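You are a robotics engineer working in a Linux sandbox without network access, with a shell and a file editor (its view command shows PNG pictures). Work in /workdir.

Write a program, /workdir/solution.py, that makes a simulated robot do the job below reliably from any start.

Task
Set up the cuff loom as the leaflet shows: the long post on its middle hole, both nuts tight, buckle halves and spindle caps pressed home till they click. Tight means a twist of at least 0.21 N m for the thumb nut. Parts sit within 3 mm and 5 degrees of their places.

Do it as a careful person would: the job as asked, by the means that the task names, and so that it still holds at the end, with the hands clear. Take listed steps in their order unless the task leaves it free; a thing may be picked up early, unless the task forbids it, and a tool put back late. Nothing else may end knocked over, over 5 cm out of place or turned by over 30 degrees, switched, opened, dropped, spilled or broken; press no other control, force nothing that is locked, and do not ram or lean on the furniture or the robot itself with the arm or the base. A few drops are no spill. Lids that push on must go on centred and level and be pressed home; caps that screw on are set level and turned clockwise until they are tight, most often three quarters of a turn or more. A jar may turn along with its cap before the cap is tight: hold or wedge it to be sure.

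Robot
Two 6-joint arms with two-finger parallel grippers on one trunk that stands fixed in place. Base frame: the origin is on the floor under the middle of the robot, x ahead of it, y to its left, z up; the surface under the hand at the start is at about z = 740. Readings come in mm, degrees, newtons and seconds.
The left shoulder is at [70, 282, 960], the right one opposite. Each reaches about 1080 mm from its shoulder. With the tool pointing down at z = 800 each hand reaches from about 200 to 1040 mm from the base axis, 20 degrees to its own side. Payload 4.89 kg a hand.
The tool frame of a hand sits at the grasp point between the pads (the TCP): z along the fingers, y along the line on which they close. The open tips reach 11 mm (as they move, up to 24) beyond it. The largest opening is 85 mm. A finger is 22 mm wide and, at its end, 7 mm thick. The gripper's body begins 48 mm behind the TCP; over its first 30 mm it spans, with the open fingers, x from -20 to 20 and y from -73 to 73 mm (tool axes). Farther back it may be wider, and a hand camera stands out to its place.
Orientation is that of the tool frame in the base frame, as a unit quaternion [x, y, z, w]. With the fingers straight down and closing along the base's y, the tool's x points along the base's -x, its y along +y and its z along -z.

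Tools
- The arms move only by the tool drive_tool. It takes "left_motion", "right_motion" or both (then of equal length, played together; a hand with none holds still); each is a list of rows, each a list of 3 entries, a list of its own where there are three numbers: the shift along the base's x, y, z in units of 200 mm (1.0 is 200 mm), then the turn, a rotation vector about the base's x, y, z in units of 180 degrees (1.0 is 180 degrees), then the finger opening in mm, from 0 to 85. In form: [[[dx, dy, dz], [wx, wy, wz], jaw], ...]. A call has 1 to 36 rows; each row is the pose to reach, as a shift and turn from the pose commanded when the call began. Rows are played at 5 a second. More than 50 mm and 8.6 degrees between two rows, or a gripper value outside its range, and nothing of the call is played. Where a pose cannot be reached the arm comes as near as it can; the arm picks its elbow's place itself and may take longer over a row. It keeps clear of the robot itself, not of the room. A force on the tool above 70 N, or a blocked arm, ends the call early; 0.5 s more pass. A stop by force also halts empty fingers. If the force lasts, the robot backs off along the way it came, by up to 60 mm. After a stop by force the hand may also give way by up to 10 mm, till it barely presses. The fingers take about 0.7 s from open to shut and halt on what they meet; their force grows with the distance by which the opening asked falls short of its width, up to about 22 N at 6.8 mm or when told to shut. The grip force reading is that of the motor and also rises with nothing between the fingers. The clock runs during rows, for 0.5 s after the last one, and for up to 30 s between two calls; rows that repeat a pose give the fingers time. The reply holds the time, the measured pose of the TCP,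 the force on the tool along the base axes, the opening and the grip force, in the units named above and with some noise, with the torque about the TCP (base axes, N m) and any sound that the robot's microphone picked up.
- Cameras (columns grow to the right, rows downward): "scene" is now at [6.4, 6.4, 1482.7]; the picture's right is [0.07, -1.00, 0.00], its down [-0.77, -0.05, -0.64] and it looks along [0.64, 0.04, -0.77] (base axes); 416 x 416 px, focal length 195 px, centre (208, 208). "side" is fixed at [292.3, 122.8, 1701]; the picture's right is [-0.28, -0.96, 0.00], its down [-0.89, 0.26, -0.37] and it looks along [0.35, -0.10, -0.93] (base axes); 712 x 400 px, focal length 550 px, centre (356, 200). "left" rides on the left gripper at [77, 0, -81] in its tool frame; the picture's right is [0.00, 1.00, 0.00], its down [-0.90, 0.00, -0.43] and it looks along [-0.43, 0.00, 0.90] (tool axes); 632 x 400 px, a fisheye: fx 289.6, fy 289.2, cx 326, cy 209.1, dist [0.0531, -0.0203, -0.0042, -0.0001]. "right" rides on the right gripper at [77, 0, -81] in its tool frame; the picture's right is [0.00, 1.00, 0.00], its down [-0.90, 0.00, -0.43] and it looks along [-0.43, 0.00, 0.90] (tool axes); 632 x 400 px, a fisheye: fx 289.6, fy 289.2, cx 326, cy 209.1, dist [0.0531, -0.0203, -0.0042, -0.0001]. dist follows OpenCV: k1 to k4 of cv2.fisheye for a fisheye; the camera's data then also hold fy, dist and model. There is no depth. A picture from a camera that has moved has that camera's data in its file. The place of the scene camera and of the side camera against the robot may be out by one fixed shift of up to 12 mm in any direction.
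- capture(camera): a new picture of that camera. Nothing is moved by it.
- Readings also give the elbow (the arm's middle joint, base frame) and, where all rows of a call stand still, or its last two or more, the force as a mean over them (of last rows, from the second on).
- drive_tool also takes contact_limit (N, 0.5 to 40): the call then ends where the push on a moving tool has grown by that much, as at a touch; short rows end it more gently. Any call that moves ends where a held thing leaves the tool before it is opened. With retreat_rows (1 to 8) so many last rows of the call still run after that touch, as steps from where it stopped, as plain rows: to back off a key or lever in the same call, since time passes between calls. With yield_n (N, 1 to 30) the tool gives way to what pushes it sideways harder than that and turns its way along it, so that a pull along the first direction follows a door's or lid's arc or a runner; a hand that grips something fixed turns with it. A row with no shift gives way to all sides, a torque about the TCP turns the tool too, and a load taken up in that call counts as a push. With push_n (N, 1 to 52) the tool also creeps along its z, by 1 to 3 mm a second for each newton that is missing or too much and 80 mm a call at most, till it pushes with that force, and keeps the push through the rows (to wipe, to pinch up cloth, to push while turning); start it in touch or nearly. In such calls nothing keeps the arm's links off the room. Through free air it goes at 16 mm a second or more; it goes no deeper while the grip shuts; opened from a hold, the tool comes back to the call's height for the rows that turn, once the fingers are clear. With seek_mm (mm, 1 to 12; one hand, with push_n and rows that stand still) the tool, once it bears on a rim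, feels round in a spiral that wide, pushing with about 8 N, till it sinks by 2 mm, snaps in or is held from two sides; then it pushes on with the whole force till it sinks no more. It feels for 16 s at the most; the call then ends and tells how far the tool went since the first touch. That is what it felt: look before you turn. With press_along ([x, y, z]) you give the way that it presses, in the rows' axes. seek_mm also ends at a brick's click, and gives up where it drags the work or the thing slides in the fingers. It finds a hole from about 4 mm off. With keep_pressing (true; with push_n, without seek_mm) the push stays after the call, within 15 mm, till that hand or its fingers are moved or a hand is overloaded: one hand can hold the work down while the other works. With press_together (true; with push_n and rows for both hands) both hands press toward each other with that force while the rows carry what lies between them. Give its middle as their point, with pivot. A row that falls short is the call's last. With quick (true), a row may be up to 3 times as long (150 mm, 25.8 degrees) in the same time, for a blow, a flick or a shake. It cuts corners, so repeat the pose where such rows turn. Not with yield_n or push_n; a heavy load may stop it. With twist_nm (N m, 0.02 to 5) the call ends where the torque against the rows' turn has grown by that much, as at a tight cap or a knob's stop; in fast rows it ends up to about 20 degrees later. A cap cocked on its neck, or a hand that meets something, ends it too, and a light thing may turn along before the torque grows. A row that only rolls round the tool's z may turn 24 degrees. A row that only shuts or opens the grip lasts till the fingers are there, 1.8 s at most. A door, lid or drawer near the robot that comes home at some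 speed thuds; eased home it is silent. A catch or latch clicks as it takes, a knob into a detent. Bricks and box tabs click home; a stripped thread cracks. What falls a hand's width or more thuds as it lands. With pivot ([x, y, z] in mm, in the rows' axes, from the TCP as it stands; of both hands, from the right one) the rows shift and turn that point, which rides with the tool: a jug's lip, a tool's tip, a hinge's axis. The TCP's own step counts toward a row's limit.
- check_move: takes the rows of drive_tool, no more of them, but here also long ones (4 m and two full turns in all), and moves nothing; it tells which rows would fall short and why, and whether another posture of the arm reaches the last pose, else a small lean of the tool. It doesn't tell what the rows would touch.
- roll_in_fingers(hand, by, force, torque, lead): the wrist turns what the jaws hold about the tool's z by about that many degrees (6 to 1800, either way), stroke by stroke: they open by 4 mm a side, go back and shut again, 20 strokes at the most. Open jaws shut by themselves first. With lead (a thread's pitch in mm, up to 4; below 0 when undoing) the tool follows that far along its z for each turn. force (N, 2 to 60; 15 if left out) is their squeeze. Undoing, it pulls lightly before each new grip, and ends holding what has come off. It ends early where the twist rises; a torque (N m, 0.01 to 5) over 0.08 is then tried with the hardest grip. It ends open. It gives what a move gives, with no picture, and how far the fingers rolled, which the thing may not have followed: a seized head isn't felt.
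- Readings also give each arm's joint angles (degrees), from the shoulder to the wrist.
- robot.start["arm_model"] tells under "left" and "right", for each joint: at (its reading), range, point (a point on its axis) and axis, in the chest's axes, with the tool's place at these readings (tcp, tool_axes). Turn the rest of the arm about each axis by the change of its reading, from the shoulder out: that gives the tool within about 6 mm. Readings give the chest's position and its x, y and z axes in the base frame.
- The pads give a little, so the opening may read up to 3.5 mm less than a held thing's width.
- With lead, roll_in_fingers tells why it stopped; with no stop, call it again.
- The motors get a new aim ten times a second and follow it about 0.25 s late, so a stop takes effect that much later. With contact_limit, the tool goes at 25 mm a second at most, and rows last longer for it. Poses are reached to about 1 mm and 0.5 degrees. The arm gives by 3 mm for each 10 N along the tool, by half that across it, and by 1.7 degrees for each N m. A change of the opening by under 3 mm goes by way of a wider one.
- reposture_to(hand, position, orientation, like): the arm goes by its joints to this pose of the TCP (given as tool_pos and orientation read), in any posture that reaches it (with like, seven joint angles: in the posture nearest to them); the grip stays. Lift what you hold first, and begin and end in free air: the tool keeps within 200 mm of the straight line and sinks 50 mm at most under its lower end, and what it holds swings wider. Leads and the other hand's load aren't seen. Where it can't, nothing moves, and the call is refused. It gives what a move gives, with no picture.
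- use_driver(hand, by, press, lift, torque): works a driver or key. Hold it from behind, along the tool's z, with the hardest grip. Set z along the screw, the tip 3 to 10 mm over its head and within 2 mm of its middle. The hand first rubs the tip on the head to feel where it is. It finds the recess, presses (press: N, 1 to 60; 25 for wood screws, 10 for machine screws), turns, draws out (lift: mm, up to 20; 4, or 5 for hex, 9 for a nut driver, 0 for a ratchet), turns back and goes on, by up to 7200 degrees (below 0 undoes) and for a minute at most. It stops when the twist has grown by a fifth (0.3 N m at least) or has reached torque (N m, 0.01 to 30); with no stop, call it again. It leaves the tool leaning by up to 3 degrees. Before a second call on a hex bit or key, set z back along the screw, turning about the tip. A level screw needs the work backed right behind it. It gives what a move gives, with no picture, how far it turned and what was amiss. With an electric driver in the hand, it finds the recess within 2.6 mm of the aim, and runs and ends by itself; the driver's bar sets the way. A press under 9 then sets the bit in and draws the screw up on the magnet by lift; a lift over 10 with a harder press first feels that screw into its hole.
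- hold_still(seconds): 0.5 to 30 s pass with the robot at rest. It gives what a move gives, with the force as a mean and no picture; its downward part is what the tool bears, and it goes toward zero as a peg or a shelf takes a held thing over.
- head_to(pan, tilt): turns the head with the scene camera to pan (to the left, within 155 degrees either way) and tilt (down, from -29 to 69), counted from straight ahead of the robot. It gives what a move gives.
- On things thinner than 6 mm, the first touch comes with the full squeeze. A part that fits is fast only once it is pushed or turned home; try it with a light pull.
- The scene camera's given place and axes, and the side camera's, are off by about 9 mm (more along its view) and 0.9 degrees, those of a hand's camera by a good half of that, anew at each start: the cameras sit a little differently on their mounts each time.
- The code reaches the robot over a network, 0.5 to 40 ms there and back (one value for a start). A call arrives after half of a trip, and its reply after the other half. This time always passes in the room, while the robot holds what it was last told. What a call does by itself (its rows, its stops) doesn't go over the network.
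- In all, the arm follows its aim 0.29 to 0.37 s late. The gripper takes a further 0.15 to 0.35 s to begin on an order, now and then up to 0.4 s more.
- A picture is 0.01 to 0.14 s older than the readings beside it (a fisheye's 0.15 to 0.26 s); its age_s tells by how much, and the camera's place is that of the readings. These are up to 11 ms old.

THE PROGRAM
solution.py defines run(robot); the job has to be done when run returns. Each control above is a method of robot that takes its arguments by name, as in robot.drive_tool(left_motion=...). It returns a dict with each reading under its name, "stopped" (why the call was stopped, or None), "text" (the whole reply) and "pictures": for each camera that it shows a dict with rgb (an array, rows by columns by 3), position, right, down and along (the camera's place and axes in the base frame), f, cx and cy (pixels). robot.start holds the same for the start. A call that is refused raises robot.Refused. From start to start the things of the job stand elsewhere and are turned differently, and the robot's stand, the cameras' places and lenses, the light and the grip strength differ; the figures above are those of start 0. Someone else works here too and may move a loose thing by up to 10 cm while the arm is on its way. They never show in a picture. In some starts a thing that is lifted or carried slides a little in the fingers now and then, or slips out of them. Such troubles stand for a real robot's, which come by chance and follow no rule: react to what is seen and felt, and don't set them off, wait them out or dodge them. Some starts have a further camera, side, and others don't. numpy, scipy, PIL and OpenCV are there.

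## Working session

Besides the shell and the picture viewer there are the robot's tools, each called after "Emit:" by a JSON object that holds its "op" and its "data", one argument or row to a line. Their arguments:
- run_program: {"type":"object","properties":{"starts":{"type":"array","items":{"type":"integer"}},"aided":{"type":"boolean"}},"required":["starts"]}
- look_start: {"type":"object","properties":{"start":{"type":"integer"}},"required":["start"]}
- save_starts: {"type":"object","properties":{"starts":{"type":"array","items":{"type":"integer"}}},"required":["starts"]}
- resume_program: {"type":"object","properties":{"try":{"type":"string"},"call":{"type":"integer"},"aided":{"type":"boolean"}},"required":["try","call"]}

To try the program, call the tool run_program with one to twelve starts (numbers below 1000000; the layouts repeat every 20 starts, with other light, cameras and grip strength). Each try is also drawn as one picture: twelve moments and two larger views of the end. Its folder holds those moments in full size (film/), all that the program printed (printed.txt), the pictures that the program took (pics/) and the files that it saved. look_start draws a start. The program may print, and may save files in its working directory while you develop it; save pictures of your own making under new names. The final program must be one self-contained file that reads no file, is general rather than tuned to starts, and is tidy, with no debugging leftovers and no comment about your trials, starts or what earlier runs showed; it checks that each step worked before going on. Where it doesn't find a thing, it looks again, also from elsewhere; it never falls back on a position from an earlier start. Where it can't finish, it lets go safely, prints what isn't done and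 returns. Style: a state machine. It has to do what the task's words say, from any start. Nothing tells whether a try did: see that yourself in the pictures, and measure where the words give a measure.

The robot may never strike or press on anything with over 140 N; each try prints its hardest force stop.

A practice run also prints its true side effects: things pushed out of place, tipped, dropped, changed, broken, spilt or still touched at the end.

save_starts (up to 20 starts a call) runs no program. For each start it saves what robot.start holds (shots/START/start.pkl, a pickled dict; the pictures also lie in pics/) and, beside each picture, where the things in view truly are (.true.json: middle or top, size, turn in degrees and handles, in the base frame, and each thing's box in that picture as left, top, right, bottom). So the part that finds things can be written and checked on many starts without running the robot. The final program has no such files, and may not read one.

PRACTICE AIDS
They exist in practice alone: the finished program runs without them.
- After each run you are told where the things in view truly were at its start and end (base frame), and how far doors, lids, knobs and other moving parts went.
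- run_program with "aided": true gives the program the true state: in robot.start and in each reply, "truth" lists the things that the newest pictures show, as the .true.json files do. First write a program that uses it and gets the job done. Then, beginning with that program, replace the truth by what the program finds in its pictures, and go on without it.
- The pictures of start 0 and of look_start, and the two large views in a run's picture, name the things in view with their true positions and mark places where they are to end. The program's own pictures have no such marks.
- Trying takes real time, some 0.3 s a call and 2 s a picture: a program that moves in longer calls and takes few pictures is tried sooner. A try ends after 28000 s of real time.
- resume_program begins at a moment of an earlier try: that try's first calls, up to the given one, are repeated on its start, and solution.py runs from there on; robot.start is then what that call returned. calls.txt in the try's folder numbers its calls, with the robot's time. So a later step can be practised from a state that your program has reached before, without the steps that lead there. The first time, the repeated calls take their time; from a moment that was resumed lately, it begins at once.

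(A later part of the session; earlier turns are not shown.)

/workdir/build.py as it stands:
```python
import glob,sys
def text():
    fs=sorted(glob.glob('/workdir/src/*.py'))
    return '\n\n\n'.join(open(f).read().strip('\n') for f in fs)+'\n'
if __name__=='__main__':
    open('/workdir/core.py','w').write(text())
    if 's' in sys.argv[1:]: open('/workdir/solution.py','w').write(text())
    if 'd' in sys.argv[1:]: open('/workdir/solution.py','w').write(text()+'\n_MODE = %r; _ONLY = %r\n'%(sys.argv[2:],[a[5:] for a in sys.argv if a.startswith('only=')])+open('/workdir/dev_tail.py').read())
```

Emit:
{"op": "run_program", "data": {
  "starts": [140,141,142,143,144,145,146,147,148,157],
  "aided": true
}}

```text
start 140: the program ran to its end; ended at 575 s after 206 calls; force stops 0; side effects: none; picture: runs/030_start140/film.png
truly, at the start (base frame, mm): cuff loom bed middle [604.0, 50.0, 761.0], turned -90.0 degrees; short post middle [668.0, -110.0, 770.0], turned 88.0 degrees; long post middle [702.0, 242.0, 770.0], turned -71.0 degrees; bobbin spindle middle [748.0, 76.0, 781.0], turned 90.0 degrees; orange bobbin middle [492.0, 344.0, 762.0], turned 26.0 degrees; bobbin spindle middle [748.0, 24.0, 781.0], turned 90.0 degrees; green bobbin middle [718.0, -253.0, 762.0], turned 0.0 degrees; red buckle tongue middle [621.0, -269.0, 746.0], turned 20.0 degrees; red buckle socket middle [597.0, 357.0, 746.0], turned -169.0 degrees; thumb nut middle [698.0, 382.0, 747.0], turned 90.0 degrees; thumb nut middle [748.0, -139.0, 747.0], turned 80.0 degrees; spindle cap middle [491.0, 232.0, 749.0], turned -36.0 degrees; spindle cap middle [493.0, -186.0, 749.0], turned -54.0 degrees; pin block middle [573.0, -360.0, 752.0], turned -78.0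 degrees; guide plate middle [678.0, -350.0, 745.0], turned -98.0 degrees; ball post middle [693.0, -435.0, 756.0], turned -90.0 degrees
truly, at the end (base frame, mm): cuff loom bed middle [604.0, 50.0, 761.0], turned -90.0 degrees; short post middle [573.0, 208.0, 788.0], turned 89.0 degrees; long post middle [573.0, -82.0, 788.0], turned -89.0 degrees; bobbin spindle middle [648.0, 95.0, 782.0], turned -63.0 degrees; orange bobbin middle [492.0, 344.0, 762.0], turned 26.0 degrees; bobbin spindle middle [648.0, 5.0, 782.0], turned 84.0 degrees; green bobbin middle [718.0, -253.0, 762.0], turned 0.0 degrees; red buckle tongue middle [621.0, -269.0, 746.0], turned 20.0 degrees; red buckle socket middle [597.0, 357.0, 746.0], turned -169.0 degrees; thumb nut middle [698.0, 382.0, 747.0], turned 90.0 degrees; thumb nut middle [748.0, -139.0, 747.0], turned 80.0 degrees; spindle cap middle [491.0, 232.0, 749.0], turned -36.0 degrees; spindle cap middle [493.0, -186.0, 749.0], turned -54.0 degrees; purple sample bracelet middle [472.0, 527.0, 749.0], turned 132.0 degrees; pink tier middle [348.0, 530.0, 761.0], turned -103.0 degrees; frame pin middle [565.0, -642.0, 801.0], turned 90.0 degrees
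real 458 s, sim 575 s, calls 206, pics 53

start 141: the program ran to its end; ended at 616 s after 215 calls; force stops 0; side effects: none; picture: runs/030_start141/film.png
truly, at the start (base frame, mm): cuff loom bed middle [494.0, 89.0, 761.0], turned -78.0 degrees; short post middle [660.0, -36.0, 770.0], turned 93.0 degrees; long post middle [683.0, 274.0, 770.0], turned -124.0 degrees; bobbin spindle middle [698.0, 126.0, 781.0], turned 90.0 degrees; orange bobbin middle [693.0, 406.0, 762.0], turned -96.0 degrees; bobbin spindle middle [698.0, 74.0, 781.0], turned 90.0 degrees; green bobbin middle [643.0, -192.0, 762.0], turned 73.0 degrees; red buckle tongue middle [499.0, -193.0, 746.0], turned -9.0 degrees; red buckle socket middle [421.0, 384.0, 746.0], turned -139.0 degrees; thumb nut middle [620.0, 448.0, 747.0], turned -42.0 degrees; thumb nut middle [436.0, -224.0, 747.0], turned 117.0 degrees; spindle cap middle [652.0, 65.0, 749.0], turned -168.0 degrees; spindle cap middle [751.0, -112.0, 749.0], turned 54.0 degrees; guide plate middle [628.0, -300.0, 745.0], turned -98.0 degrees; white sample bracelet middle [544.0, 573.0, 749.0], turned -58.0 degrees; pin block middle [523.0, -310.0, 752.0], turned -78.0 degrees
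truly, at the end (base frame, mm): cuff loom bed middle [494.0, 89.0, 761.0], turned -78.0 degrees; short post middle [432.0, 237.0, 788.0], turned 101.0 degrees; long post middle [491.0, -46.0, 788.0], turned -77.0 degrees; bobbin spindle middle [528.0, 141.0, 782.0], turned 94.0 degrees; orange bobbin middle [693.0, 406.0, 762.0], turned -96.0 degrees; bobbin spindle middle [546.0, 53.0, 782.0], turned 170.0 degrees; green bobbin middle [643.0, -192.0, 762.0], turned 73.0 degrees; red buckle tongue middle [499.0, -193.0, 746.0], turned -9.0 degrees; red buckle socket middle [421.0, 384.0, 746.0], turned -139.0 degrees; thumb nut middle [620.0, 448.0, 747.0], turned -42.0 degrees; thumb nut middle [436.0, -224.0, 747.0], turned 117.0 degrees; spindle cap middle [667.0, 70.0, 749.0], turned 170.0 degrees; spindle cap middle [751.0, -112.0, 749.0], turned 54.0 degrees; frame pin middle [515.0, -592.0, 801.0], turned 90.0 degrees; frame pin middle [550.0, -611.0, 801.0], turned 90.0 degrees; purple sample bracelet middle [422.0, 577.0, 749.0], turned 132.0 degrees
real 494 s, sim 616 s, calls 215, pics 56

start 142: the program ran to its end; ended at 757 s after 246 calls; force stops 0; side effects: none; picture: runs/030_start142/film.png
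truly, at the start (base frame, mm): cuff loom bed middle [572.0, -103.0, 761.0], turned -97.0 degrees; short post middle [748.0, -220.0, 770.0], turned 77.0 degrees; long post middle [738.0, 121.0, 770.0], turned -88.0 degrees; bobbin spindle middle [798.0, -74.0, 781.0], turned 90.0 degrees; orange bobbin middle [498.0, 247.0, 762.0], turned 5.0 degrees; bobbin spindle middle [798.0, -126.0, 781.0], turned 90.0 degrees; green bobbin middle [833.0, -281.0, 762.0], turned 131.0 degrees; red buckle tongue middle [733.0, -337.0, 746.0], turned -20.0 degrees; red buckle socket middle [598.0, 175.0, 746.0], turned 175.0 degrees; thumb nut middle [816.0, 33.0, 747.0], turned 82.0 degrees; thumb nut middle [838.0, -23.0, 747.0], turned -125.0 degrees; spindle cap middle [640.0, 278.0, 749.0], turned 22.0 degrees; spindle cap middle [943.0, -327.0, 749.0], turned 125.0 degrees; pin block middle [623.0, -510.0, 752.0], turned -78.0 degrees; guide plate middle [728.0, -500.0, 745.0], turned -98.0 degrees; ball post middle [743.0, -585.0, 756.0], turned -90.0 degrees
truly, at the end (base frame, mm): cuff loom bed middle [572.0, -103.0, 761.0], turned -97.0 degrees; short post middle [560.0, 57.0, 788.0], turned 82.0 degrees; long post middle [526.0, -230.0, 788.0], turned -95.0 degrees; bobbin spindle middle [611.0, -153.0, 782.0], turned -7.0 degrees; orange bobbin middle [498.0, 247.0, 762.0], turned 5.0 degrees; bobbin spindle middle [621.0, -64.0, 782.0], turned 137.0 degrees; green bobbin middle [833.0, -281.0, 762.0], turned 131.0 degrees; red buckle tongue middle [733.0, -337.0, 746.0], turned -20.0 degrees; red buckle socket middle [598.0, 175.0, 746.0], turned 175.0 degrees; thumb nut middle [816.0, 33.0, 747.0], turned 82.0 degrees; thumb nut middle [838.0, -23.0, 747.0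], turned -125.0 degrees; spindle cap middle [640.0, 278.0, 749.0], turned 22.0 degrees; spindle cap middle [943.0, -327.0, 749.0], turned 125.0 degrees; yellow sample bracelet middle [406.0, 503.0, 749.0], turned -128.0 degrees; teal tier middle [543.0, 500.0, 761.0], turned -86.0 degrees; pink tier middle [398.0, 380.0, 761.0], turned -103.0 degrees
t670 spindle of the green bobbin: the left hand can't reach that far
real 552 s, sim 757 s, calls 246, pics 61

start 143: the program ran to its end; ended at 453 s after 169 calls; force stops 0; side effects: none; picture: runs/030_start143/film.png
truly, at the start (base frame, mm): cuff loom bed middle [554.0, 50.0, 761.0], turned -90.0 degrees; short post middle [652.0, -70.0, 770.0], turned 110.0 degrees; long post middle [633.0, 214.0, 770.0], turned -101.0 degrees; bobbin spindle middle [698.0, 76.0, 781.0], turned 90.0 degrees; orange bobbin middle [742.0, 166.0, 762.0], turned 24.0 degrees; bobbin spindle middle [698.0, 24.0, 781.0], turned 90.0 degrees; green bobbin middle [685.0, -171.0, 762.0], turned -164.0 degrees; red buckle tongue middle [540.0, -234.0, 746.0], turned -4.0 degrees; red buckle socket middle [654.0, 328.0, 746.0], turned -154.0 degrees; thumb nut middle [392.0, 139.0, 747.0], turned -166.0 degrees; thumb nut middle [603.0, -222.0, 747.0], turned 12.0 degrees; spindle cap middle [705.0, 232.0, 749.0], turned 70.0 degrees; spindle cap middle [441.0, -132.0, 749.0], turned -111.0 degrees; white sample bracelet middle [544.0, 523.0, 749.0], turned -58.0 degrees; pin block middle [523.0, -360.0, 752.0], turned -78.0 degrees; guide plate middle [628.0, -350.0, 745.0], turned -98.0 degrees
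truly, at the end (base frame, mm): cuff loom bed middle [554.0, 50.0, 761.0], turned -90.0 degrees; short post middle [523.0, 207.0, 788.0], turned 89.0 degrees; long post middle [523.0, -82.0, 788.0], turned -89.0 degrees; bobbin spindle middle [598.0, 95.0, 782.0], turned 92.0 degrees; orange bobbin middle [742.0, 166.0, 762.0], turned 24.0 degrees; bobbin spindle middle [598.0, 5.0, 782.0], turned 92.0 degrees; green bobbin middle [685.0, -171.0, 762.0], turned -164.0 degrees; red buckle tongue middle [540.0, -234.0, 746.0], turned -4.0 degrees; red buckle socket middle [654.0, 328.0, 746.0], turned -154.0 degrees; thumb nut middle [392.0, 139.0, 747.0], turned -166.0 degrees; thumb nut middle [603.0, -222.0, 747.0], turned 12.0 degrees; spindle cap middle [705.0, 232.0, 749.0], turned 70.0 degrees; spindle cap middle [441.0, -132.0, 749.0], turned -111.0 degrees; frame pin middle [515.0, -642.0, 801.0], turned 90.0 degrees; purple sample bracelet middle [422.0, 527.0, 749.0], turned 132.0 degrees; frame pin middle [550.0, -661.0, 801.0], turned 90.0 degrees
t238 long post: the part slipped out of the fingers
real 393 s, sim 453 s, calls 169, pics 42

start 144: the program ran to its end; ended at 431 s after 159 calls; force stops 0; side effects: none; picture: runs/030_start144/film.png
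truly, at the start (base frame, mm): cuff loom bed middle [551.0, 104.0, 761.0], turned -90.0 degrees; short post middle [651.0, -50.0, 770.0], turned 99.0 degrees; long post middle [647.0, 301.0, 770.0], turned -88.0 degrees; bobbin spindle middle [698.0, 126.0, 781.0], turned 90.0 degrees; orange bobbin middle [410.0, 136.0, 762.0], turned -41.0 degrees; bobbin spindle middle [698.0, 74.0, 781.0], turned 90.0 degrees; green bobbin middle [756.0, -51.0, 762.0], turned 76.0 degrees; red buckle tongue middle [636.0, -198.0, 746.0], turned -8.0 degrees; red buckle socket middle [423.0, 350.0, 746.0], turned 156.0 degrees; thumb nut middle [756.0, 298.0, 747.0], turned -139.0 degrees; thumb nut middle [367.0, -83.0, 747.0], turned 28.0 degrees; spindle cap middle [699.0, 200.0, 749.0], turned -164.0 degrees; spindle cap middle [687.0, -143.0, 749.0], turned -128.0 degrees; pin block middle [523.0, -310.0, 752.0], turned -78.0 degrees; guide plate middle [628.0, -300.0, 745.0], turned -98.0 degrees; ball post middle [643.0, -385.0, 756.0], turned -90.0 degrees
truly, at the end (base frame, mm): cuff loom bed middle [551.0, 104.0, 761.0], turned -90.0 degrees; short post middle [518.0, 262.0, 788.0], turned 89.0 degrees; long post middle [521.0, -27.0, 788.0], turned -88.0 degrees; bobbin spindle middle [594.0, 150.0, 782.0], turned 14.0 degrees; orange bobbin middle [410.0, 136.0, 762.0], turned -41.0 degrees; bobbin spindle middle [595.0, 59.0, 782.0], turned 90.0 degrees; green bobbin middle [756.0, -51.0, 762.0], turned 76.0 degrees; red buckle tongue middle [636.0, -198.0, 746.0], turned -8.0 degrees; red buckle socket middle [423.0, 350.0, 746.0], turned 156.0 degrees; thumb nut middle [756.0, 298.0, 747.0], turned -139.0 degrees; thumb nut middle [367.0, -83.0, 747.0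], turned 28.0 degrees; spindle cap middle [699.0, 200.0, 749.0], turned -164.0 degrees; spindle cap middle [687.0, -143.0, 749.0], turned -128.0 degrees; frame pin middle [515.0, -592.0, 801.0], turned 90.0 degrees; frame pin middle [550.0, -611.0, 801.0], turned 90.0 degrees; purple sample bracelet middle [422.0, 577.0, 749.0], turned 132.0 degrees
real 348 s, sim 431 s, calls 159, pics 38

start 145: the program ran to its end; ended at 494 s after 177 calls; force stops 0; side effects: none; picture: runs/030_start145/film.png
truly, at the start (base frame, mm): cuff loom bed middle [654.0, 100.0, 761.0], turned -90.0 degrees; short post middle [767.0, -63.0, 770.0], turned 78.0 degrees; long post middle [721.0, 333.0, 770.0], turned -87.0 degrees; bobbin spindle middle [798.0, 126.0, 781.0], turned 90.0 degrees; orange bobbin middle [829.0, 369.0, 762.0], turned 59.0 degrees; bobbin spindle middle [798.0, 74.0, 781.0], turned 90.0 degrees; green bobbin middle [499.0, 51.0, 762.0], turned -54.0 degrees; red buckle tongue middle [499.0, -85.0, 746.0], turned 15.0 degrees; red buckle socket middle [586.0, 365.0, 746.0], turned 171.0 degrees; thumb nut middle [804.0, 218.0, 747.0], turned -90.0 degrees; thumb nut middle [850.0, -116.0, 747.0], turned 60.0 degrees; spindle cap middle [488.0, 316.0, 749.0], turned -177.0 degrees; spindle cap middle [820.0, -177.0, 749.0], turned -170.0 degrees; pin block middle [623.0, -310.0, 752.0], turned -78.0 degrees; guide plate middle [728.0, -300.0, 745.0], turned -98.0 degrees; ball post middle [743.0, -385.0, 756.0], turned -90.0 degrees
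truly, at the end (base frame, mm): cuff loom bed middle [654.0, 100.0, 761.0], turned -90.0 degrees; short post middle [623.0, 258.0, 788.0], turned 89.0 degrees; long post middle [623.0, -32.0, 788.0], turned -88.0 degrees; bobbin spindle middle [698.0, 145.0, 782.0], turned 101.0 degrees; orange bobbin middle [829.0, 369.0, 762.0], turned 59.0 degrees; bobbin spindle middle [698.0, 55.0, 782.0], turned 96.0 degrees; green bobbin middle [499.0, 51.0, 762.0], turned -54.0 degrees; red buckle tongue middle [499.0, -85.0, 746.0], turned 15.0 degrees; red buckle socket middle [586.0, 365.0, 746.0], turned 171.0 degrees; thumb nut middle [804.0, 218.0, 747.0], turned -90.0 degrees; thumb nut middle [850.0, -116.0, 747.0], turned 60.0 degrees; spindle cap middle [488.0, 316.0, 749.0], turned -177.0 degrees; spindle cap middle [820.0, -177.0, 749.0], turned -170.0 degrees; pink tier middle [398.0, 580.0, 761.0], turned -103.0 degrees; purple sample bracelet middle [522.0, 577.0, 749.0], turned 132.0 degrees; frame pin middle [615.0, -592.0, 801.0], turned 90.0 degrees
real 436 s, sim 494 s, calls 177, pics 46

start 146: the program ran to its end; ended at 502 s after 182 calls; force stops 0; side effects: none; picture: runs/030_start146/film.png
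truly, at the start (base frame, mm): cuff loom bed middle [604.0, 0.0, 761.0], turned -90.0 degrees; short post middle [680.0, -153.0, 770.0], turned 87.0 degrees; long post middle [668.0, 212.0, 770.0], turned -87.0 degrees; bobbin spindle middle [748.0, 26.0, 781.0], turned 90.0 degrees; orange bobbin middle [646.0, 345.0, 762.0], turned -83.0 degrees; bobbin spindle middle [748.0, -26.0, 781.0], turned 90.0 degrees; green bobbin middle [799.0, -177.0, 762.0], turned -102.0 degrees; red buckle tongue middle [549.0, -290.0, 746.0], turned 16.0 degrees; red buckle socket middle [496.0, 307.0, 746.0], turned 170.0 degrees; thumb nut middle [742.0, 195.0, 747.0], turned 124.0 degrees; thumb nut middle [679.0, -320.0, 747.0], turned -9.0 degrees; spindle cap middle [752.0, 133.0, 749.0], turned 132.0 degrees; spindle cap middle [720.0, 68.0, 749.0], turned -44.0 degrees; guide plate middle [678.0, -400.0, 745.0], turned -98.0 degrees; pin block middle [573.0, -410.0, 752.0], turned -78.0 degrees; ball post middle [693.0, -485.0, 756.0], turned -90.0 degrees
truly, at the end (base frame, mm): cuff loom bed middle [604.0, 0.0, 761.0], turned -90.0 degrees; short post middle [573.0, 158.0, 788.0], turned 89.0 degrees; long post middle [573.0, -132.0, 788.0], turned -89.0 degrees; bobbin spindle middle [648.0, 45.0, 782.0], turned 89.0 degrees; orange bobbin middle [646.0, 345.0, 762.0], turned -83.0 degrees; bobbin spindle middle [648.0, -45.0, 782.0], turned -107.0 degrees; green bobbin middle [799.0, -177.0, 762.0], turned -102.0 degrees; red buckle tongue middle [549.0, -290.0, 746.0], turned 16.0 degrees; red buckle socket middle [496.0, 307.0, 746.0], turned 170.0 degrees; thumb nut middle [742.0, 195.0, 747.0], turned 124.0 degrees; thumb nut middle [679.0, -320.0, 747.0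], turned -9.0 degrees; spindle cap middle [752.0, 133.0, 749.0], turned 132.0 degrees; spindle cap middle [720.0, 68.0, 749.0], turned -44.0 degrees; purple sample bracelet middle [472.0, 477.0, 749.0], turned 132.0 degrees; teal tier middle [493.0, 600.0, 761.0], turned -86.0 degrees; yellow sample bracelet middle [356.0, 603.0, 749.0], turned -128.0 degrees
real 380 s, sim 502 s, calls 182, pics 43

start 147: the program ran to its end; ended at 625 s after 215 calls; force stops 0; side effects: none; picture: runs/030_start147/film.png
truly, at the start (base frame, mm): cuff loom bed middle [584.0, -13.0, 761.0], turned -85.0 degrees; short post middle [750.0, -105.0, 770.0], turned 109.0 degrees; long post middle [739.0, 164.0, 770.0], turned -112.0 degrees; bobbin spindle middle [798.0, 26.0, 781.0], turned 90.0 degrees; orange bobbin middle [829.0, 162.0, 762.0], turned -93.0 degrees; bobbin spindle middle [798.0, -26.0, 781.0], turned 90.0 degrees; green bobbin middle [752.0, -320.0, 762.0], turned -112.0 degrees; red buckle tongue middle [540.0, -284.0, 746.0], turned 3.0 degrees; red buckle socket middle [721.0, 295.0, 746.0], turned -172.0 degrees; thumb nut middle [528.0, 268.0, 747.0], turned -1.0 degrees; thumb nut middle [751.0, -218.0, 747.0], turned -39.0 degrees; spindle cap middle [858.0, 39.0, 749.0], turned 130.0 degrees; spindle cap middle [839.0, -149.0, 749.0], turned -89.0 degrees; pin block middle [623.0, -410.0, 752.0], turned -78.0 degrees; guide plate middle [728.0, -400.0, 745.0], turned -98.0 degrees; white sample bracelet middle [644.0, 473.0, 749.0], turned -58.0 degrees
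truly, at the end (base frame, mm): cuff loom bed middle [584.0, -13.0, 761.0], turned -85.0 degrees; short post middle [540.0, 142.0, 788.0], turned 94.0 degrees; long post middle [563.0, -147.0, 788.0], turned -84.0 degrees; bobbin spindle middle [624.0, 36.0, 782.0], turned 103.0 degrees; orange bobbin middle [829.0, 162.0, 762.0], turned -93.0 degrees; bobbin spindle middle [631.0, -54.0, 782.0], turned 137.0 degrees; green bobbin middle [752.0, -320.0, 762.0], turned -112.0 degrees; red buckle tongue middle [540.0, -284.0, 746.0], turned 3.0 degrees; red buckle socket middle [721.0, 295.0, 746.0], turned -172.0 degrees; thumb nut middle [528.0, 268.0, 747.0], turned -1.0 degrees; thumb nut middle [751.0, -218.0, 747.0], turned -39.0 degrees; spindle cap middle [858.0, 39.0, 749.0], turned 130.0 degrees; spindle cap middle [839.0, -149.0, 749.0], turned -89.0 degrees; pink tier middle [398.0, 480.0, 761.0], turned -103.0 degrees; yellow sample bracelet middle [406.0, 603.0, 749.0], turned -128.0 degrees; purple sample bracelet middle [522.0, 477.0, 749.0], turned 132.0 degrees
real 487 s, sim 625 s, calls 215, pics 60

start 148: the program ran to its end; ended at 674 s after 231 calls; force stops 0; side effects: none; picture: runs/030_start148/film.png
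truly, at the start (base frame, mm): cuff loom bed middle [554.0, -50.0, 761.0], turned -90.0 degrees; short post middle [621.0, -246.0, 770.0], turned 85.0 degrees; long post middle [669.0, 122.0, 770.0], turned -92.0 degrees; bobbin spindle middle [698.0, -24.0, 781.0], turned 90.0 degrees; orange bobbin middle [427.0, 194.0, 762.0], turned 113.0 degrees; bobbin spindle middle [698.0, -76.0, 781.0], turned 90.0 degrees; green bobbin middle [749.0, -266.0, 762.0], turned -164.0 degrees; red buckle tongue middle [523.0, -324.0, 746.0], turned -17.0 degrees; red buckle socket middle [525.0, 270.0, 746.0], turned -155.0 degrees; thumb nut middle [592.0, 260.0, 747.0], turned -3.0 degrees; thumb nut middle [423.0, -163.0, 747.0], turned 37.0 degrees; spindle cap middle [753.0, 71.0, 749.0], turned -55.0 degrees; spindle cap middle [311.0, -179.0, 749.0], turned 14.0 degrees; pin block middle [523.0, -460.0, 752.0], turned -78.0 degrees; guide plate middle [628.0, -450.0, 745.0], turned -98.0 degrees; ball post middle [643.0, -535.0, 756.0], turned -90.0 degrees
truly, at the end (base frame, mm): cuff loom bed middle [554.0, -50.0, 761.0], turned -90.0 degrees; short post middle [523.0, 107.0, 788.0], turned 89.0 degrees; long post middle [523.0, -182.0, 788.0], turned -89.0 degrees; bobbin spindle middle [598.0, -95.0, 782.0], turned 121.0 degrees; orange bobbin middle [427.0, 194.0, 762.0], turned 113.0 degrees; bobbin spindle middle [598.0, -5.0, 782.0], turned 91.0 degrees; green bobbin middle [749.0, -266.0, 762.0], turned -164.0 degrees; red buckle tongue middle [523.0, -324.0, 746.0], turned -17.0 degrees; red buckle socket middle [525.0, 270.0, 746.0], turned -155.0 degrees; thumb nut middle [592.0, 260.0, 747.0], turned -3.0 degrees; thumb nut middle [423.0, -163.0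, 747.0], turned 37.0 degrees; spindle cap middle [753.0, 71.0, 749.0], turned -55.0 degrees; spindle cap middle [311.0, -179.0, 749.0], turned 14.0 degrees; teal tier middle [443.0, 550.0, 761.0], turned -86.0 degrees; purple sample bracelet middle [421.0, 427.0, 749.0], turned 132.0 degrees; pin block middle [523.0, -460.0, 752.0], turned -78.0 degrees
real 507 s, sim 674 s, calls 231, pics 60

start 157: the program ran to its end; ended at 1453 s after 509 calls; force stops 0; side effects: none; picture: runs/030_start157/film.png
truly, at the start (base frame, mm): cuff loom bed middle [532.0, -13.0, 761.0], turned 179.0 degrees; short post middle [612.0, -190.0, 770.0], turned 117.0 degrees; long post middle [735.0, 222.0, 770.0], turned -82.0 degrees; bobbin spindle middle [798.0, 26.0, 781.0], turned 90.0 degrees; orange bobbin middle [808.0, 242.0, 762.0], turned -85.0 degrees; bobbin spindle middle [798.0, -26.0, 781.0], turned 90.0 degrees; green bobbin middle [721.0, -239.0, 762.0], turned -50.0 degrees; red buckle tongue middle [500.0, -286.0, 746.0], turned -45.0 degrees; red buckle socket middle [574.0, 305.0, 746.0], turned -155.0 degrees; thumb nut middle [542.0, 378.0, 747.0], turned 170.0 degrees; thumb nut middle [750.0, -136.0, 747.0], turned -155.0 degrees; spindle cap middle [647.0, 125.0, 749.0], turned 103.0 degrees; spindle cap middle [801.0, -320.0, 749.0], turned 8.0 degrees; pin block middle [623.0, -410.0, 752.0], turned -78.0 degrees; guide plate middle [728.0, -400.0, 745.0], turned -98.0 degrees; ball post middle [743.0, -485.0, 756.0], turned -90.0 degrees
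truly, at the end (base frame, mm): cuff loom bed middle [532.0, -13.0, 761.0], turned 179.0 degrees; short post middle [690.0, 15.0, 788.0], turned -2.0 degrees; long post middle [400.0, 21.0, 788.0], turned -179.0 degrees; bobbin spindle middle [486.0, -56.0, 782.0], turned -121.0 degrees; orange bobbin middle [808.0, 242.0, 762.0], turned -85.0 degrees; bobbin spindle middle [576.0, -57.0, 782.0], turned 89.0 degrees; green bobbin middle [721.0, -239.0, 762.0], turned -50.0 degrees; red buckle tongue middle [500.0, -286.0, 746.0], turned -45.0 degrees; red buckle socket middle [574.0, 305.0, 746.0], turned -155.0 degrees; thumb nut middle [542.0, 378.0, 747.0], turned 170.0 degrees; thumb nut middle [750.0, -136.0, 747.0], turned -155.0 degrees; spindle cap middle [647.0, 125.0, 749.0], turned 103.0 degrees; spindle cap middle [801.0, -320.0, 749.0], turned 8.0 degrees; pink tier middle [398.0, 480.0, 761.0], turned -102.0 degrees; yellow sample bracelet middle [406.0, 603.0, 749.0], turned -128.0 degrees; purple sample bracelet middle [521.0, 477.0, 749.0], turned 132.0 degrees
t231 short post: the part slipped out of the fingers
t340 short post: the part slipped out of the fingers
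t424 short post: the part slipped out of the fingers
real 941 s, sim 1453 s, calls 509, pics 181
```

```bash
cd /workdir && ls && wc -l src/*
```

```text
__pycache__
build.py
cal0.py
cal1.py
clean.py
core.py
dev_tail.py
devlib.py
dump.py
ed.py
epi.py
lg.sh
m1.py
m2.py
m3.py
m4.py
measure.py
mont.py
off.py
pics
rec.py
runs
shots
solution.py
solution_026.py
src
src_021
src_022
src_023
src_025
src_026
src_old
start0
story.py
t1.py
t10.py
t11.py
t12.py
t13.py
t14.py
t15.py
t16.py
t17.py
t18.py
t19.py
t2.py
t20.py
t21.py
t22.py
t23.py
t24.py
t25.py
t26.py
t27.py
t28.py
t29.py
t3.py
t30.py
t31.py
t32.py
t33.py
t34.py
t35.py
t36.py
t4.py
t5.py
t6.py
t60.py
t61.py
t62.py
t63.py
t64.py
t65.py
t66.py
t67.py
t68.py
t69.py
t7.py
t70.py
t71.py
t8.py
t9.py
tmp
viewshots.py
xlib.py
    12 src/a_head.py
   109 src/b_geom.py
   120 src/c_shape.py
   101 src/c_shape2.py
    34 src/c_shape3.py
   105 src/c_shape4.py
   172 src/d_view.py
   101 src/d_view2.py
   244 src/d_view3.py
   113 src/d_view4.py
   140 src/e_arm.py
   192 src/f_bench.py
    49 src/g_jobs.py
    74 src/h_work.py
   369 src/i_work.py
  1935 total
```

```bash
cd /workdir && python3 story.py 030_start142 spindle | head -80
```

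```text
42 [take c2 r z821 lean0 pen0] <FORCED DROP> 
  p40 0.73 (710,-85,746) t95/95 d1 [take c56 r z766 lean0 pen29] SET held 0.82 t/35 d1 down z780 lean60 
  p45 0.82 (379,-6,747) t95/95 d1 [take c35 l z768 lean40 pen12] held 0.72 t/0 d2 appr ffpres <done> 
[take c2 r z821 lean0 pen0] <FORCED DROP> 
  p52 0.72 (690,-125,746) t94/95 d1 [take c53 l z768 lean34 pen15] <the left hand can't reach > SET held 0.83 t/1 d1 down z782 lean60 
  p57 0.75 (400,20,779) t1/0 d2 [take c0 r z819 lean1 pen0] held 0.79 t/1 d2 appr ffpres <done>
```

```bash
cd /workdir && grep -n -B6 -A6 "can't reach" runs/030_start142/log.txt | cut -c1-330
```

```text
806-        land [-0.05 -0.37  0.11]
807-   #213 l t664 [ 692.4 -124.2  870.1] yaw 31.4 tilt 33.9 F [ 0.5  0.5 -0.6] Tz -0.02 w 8.1 j6 -130.2 
808-        land [-0.37 -0.31  0.27]
809-STATE carry spindle of the green bobbin t664
810-   #214 l t670 [ 646.4 -124.8  915.5] yaw 139.3 tilt 21.8 F [-0.8  0.2  0.3] Tz -0.01 w 8.1 j6 -6.2  | left hand out of reach, approached as far as the arm can: row 26 (row 26: joint 3 at its end (1 is at the shoulder); short by 2.0 mm and 6.0 degrees)
811-        land [-0.12  0.03  0.05]
812:PRINT spindle of the green bobbin: the left hand can't reach that far
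813-STATE recover spindle of the green bobbin t670
814-   #215 l hold_still t671 [ 646.3 -124.9  915.6] yaw 139.3 tilt 21.8 F [-0.4  0.3  0.2] Tz 0.03 w 8.1 j6 -6.2 {'seconds': 0.5}
815-   #216 l t672 [ 635.4 -114.   915.4] yaw 139.3 tilt 22.0 F [-0.3 -0.2  0.3] Tz 0.02 w 8.1 j6 -6.4 
816-        land [ 0.02  0.62 -0.13]
817-STATE set_down spindle of the green bobbin t672
818-   #217 l t680 [402.8  43.4 879.2] yaw -100.4 tilt 60.0 F [ 0.2  0.1 -0.4] Tz 0.0 w 8.1 j6 80.9 
```

```bash
cd /workdir && python3 story.py 030_start157 post | cut -c1-260; python3 story.py 030_start157 spindle | cut -c1-260
```

```text
57 [take c5 r z782 lean0 pen0] <FORCED DROP> 
  p13 0.90 (568,-91,765) t117/27 d1 
  p16 0.88 (568,-91,764) t117/27 d1 [take c39 l z796 lean47 pen17] SET held 0.86 t/77 d1 down z774 lean60 
  p21 0.90 (461,195,771) t0/90 d1 [take c4 l z782 lean0 pen3] <slipped out of th> 
  p25 0.88 (496,302,773) t74/164 d1 
  p28 0.89 (497,302,772) t74/164 d1 [take c29 l z790 lean19 pen6] SET held 0.93 t/106 d1 down z764 lean39 
  p33 0.93 (463,214,771) t0/90 d1 [take c4 l z782 lean0 pen3] <slipped out of th> 
  p37 0.53 (492,13,791) t3/90 d16 
  p41 0.86 (475,16,790) t8/90 d1 
  p44 0.81 (476,16,790) t8/90 d1 [take c4 l z802 lean8 pen3] <slipped out of th> 
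  p48 0.78 (469,15,791) t8/90 d1 [take c4 l z802 lean8 pen3] held 0.87 t/90 d0 appr fpres <done> 
[take c5 l z782 lean0 pen0] <FORCED DROP> 
  p55 0.83 (484,14,793) t0/90 d0 [take c1 r z804 lean0 pen0] held 0.94 t/90 d1 appr fpres <done>
57 [take c2 r z821 lean0 pen0] <FORCED DROP> 
  p62 0.99 (616,-52,778) t0/0 d1 [take c1 r z818 lean0 pen0] held 0.73 t/0 d1 appr fffpres <done> 
[take c2 l z821 lean0 pen0] <FORCED DROP> 
  p69 0.23 (601,41,796) t5/0 d102 
  p73 0.37 (485,-58,784) t12/0 d91 
  p76 0.39 (608,-37,768) t91/0 d40 
  p80 0.30 (489,-58,783) t12/0 d87 
  p84 0.28 (801,24,782) t6/95 d171 
  p87 0.26 (489,-56,785) t6/0 d87 
  p90 0.29 (801,22,780) t7/95 d170 
  p93 0.30 (828,43,777) t122/95 d202 
  p96 0.30 (612,43,799) t5/0 d108 
  p99 0.29 (638,-392,776) t2/95 d286 
  p102 0.46 (595,-392,777) t29/95 d299 
  p105 0.50 (595,-391,779) t16/95 d299 
  p108 0.29 (276,-82,751) t82/0 d302 
  p111 0.19 (802,26,780) t3/95 d173 
  p114 0.24 (279,59,768) t80/0 d319 
  p117 0.23 (486,-52,783) t6/0 d91 
  p120 0.23 (483,-58,780) t6/0 d93 
  p123 0.24 (319,201,747) t98/0 d366 
  p126 0.39 (777,-410,755) t79/95 d302 
  p129 0.42 (589,-559,747) t95/95 d459 
  p132 0.27 (700,476,748) t92/0 d549 
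  p135 0.25 (524,579,754) t70/0 d638 
  p138 0.24 (280,-392,750) t80/0 d448 
  p141 0.32 (492,504,776) t2/0 d567 
  p144 0.42 (588,-533,749) t91/95 d434 
  p147 0.43 (609,-531,755) t76/95 d427 
  p150 0.41 (711,-503,748) t94/95 d387 
  p153 0.35 (669,-524,748) t96/95 d410 
  p156 0.68 (708,-113,748) t99/95 d3 
  p159 0.26 (713,-136,751) t88/95 d21 
  p162 0.32 (798,28,780) t6/95 d173 
  p165 0.43 (776,-418,751) t88/95 d310 
  p168 0.51 (777,-407,750) t89/95 d299 
  p171 0.45 (712,-505,752) t85/95 d389 
  p174 0.71 (709,-114,747) t96/95 d2 
  p177 0.68 (709,-115,747) t95/95 d2 [take c38 r z768 lean35 pen15] held 0.77 t/1 d1 appr fffpres <done>
```

```bash
cd /workdir && python3 build.py s && wc solution.py && awk 'length>120' solution.py | wc -l && diff solution_026.py solution.py
```

```text
  1961  12137 100391 solution.py
0
129c129
<     "red": (1.0, -0.5, -0.5), "blue": (-0.9, 0.0, 0.9), "brass": (0.5, 0.5, -1.0),
---
>     "red": (1.0, -0.5, -0.5), "blue": (-0.9, -0.15, 0.45), "brass": (0.5, 0.5, -1.0),
481a482
> BORE = Shape(1.5).round(0, 0, 5, 15, 14.6, "brass", edges=False).hole(0, 0, 15, 4.2, "brass").done()
620a622,624
>         if name == "blue":  # Upright faces are dull in the shade, and take on their neighbours' tints.
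>             dull = (hue > low) & (hue < 260) & (saturation > 0.22) & (value > 15)
>             found |= dull & morphed(found, cv2.MORPH_DILATE, 15)
829,831c833,836
<     if kind is NUT:  # Only its hub tells which way up it is.
<         rim = np.concatenate([[0], *(Edges(view, HUB, pose, 1, others).weight for view in views)])
<         share += 0.6 * max(0.0, rim.mean() - 0.2)
---
>     if kind is NUT:  # Only its hub tells which way up it is, and only its bore that it isn't a knob.
>         hub, bore = (np.concatenate([[unseen], *(Edges(view, rim, pose, 1, others).weight for view in views)]).mean()
>                      for rim, unseen in ((HUB, 0), (BORE, 1)))
>         share += 0.6 * max(0.0, hub - 0.2) - 1.2 * max(0.0, 0.75 - bore) * (pose.tilt < 20)
849c854,855
<     Once the cameras are calibrated, all views that have the place in frame must agree on its pose.
---
>     Once the cameras are calibrated, all views that have the place in frame must agree on its pose,
>     and what only one of them shows counts for less.
866,867c872,875
<                 elif merit > 0.45 and len(seeing) > 1:
<                     merit, pose = settle(seeing, kind, centred(seeing, kind, pose, around), around)
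---
>                 elif merit > 0.45:
>                     for _ in range(3 if merit > 0.55 else 1):
>                         merit, pose = settle(seeing, kind, centred(seeing, kind, pose, around), around)
>                     merit -= 0.12 * (sum(likeness([other], kind, pose, around) > 0.5 for other in seeing) < 2)
1125a1134
> TRUNK = 250.0  # Hand and wrist keep this far ahead of the trunk.
1206c1215,1216
<         if max(*stretches, 0.24 / min(stretches), wrist, lean / MOST_LEAN) > 1 or pose.p[0] < 250:
---
>         cramp = TRUNK / max(1.0, min(pose.p[0], pose([0, 0, -HAND_LENGTH])[0]))
>         if max(*stretches, 0.24 / min(stretches), wrist, cramp, lean / MOST_LEAN) > 1:
1208c1218
<         return 3 * max(stretches) ** 6 + wrist ** 4 + max(0.0, -self.sign * pose.p[1] - 100) / 100
---
>         return 3 * max(stretches) ** 6 + wrist ** 4 + 8 * cramp ** 10 + max(0.0, -self.sign * pose.p[1] - 100) / 100
1576a1587,1588
>             if part.kind is SPINDLE:  # Should it topple, it is best taken up lying crosswise.
>                 astray = 8 * abs(pose.R[1, 1])
1711c1723
<         if max(promises, default=0) < 0.4 or max(arm.time for arm in self.arms) > PATIENCE:
---
>         if max(promises, default=0) < 0.33 or max(arm.time for arm in self.arms) > PATIENCE:
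```

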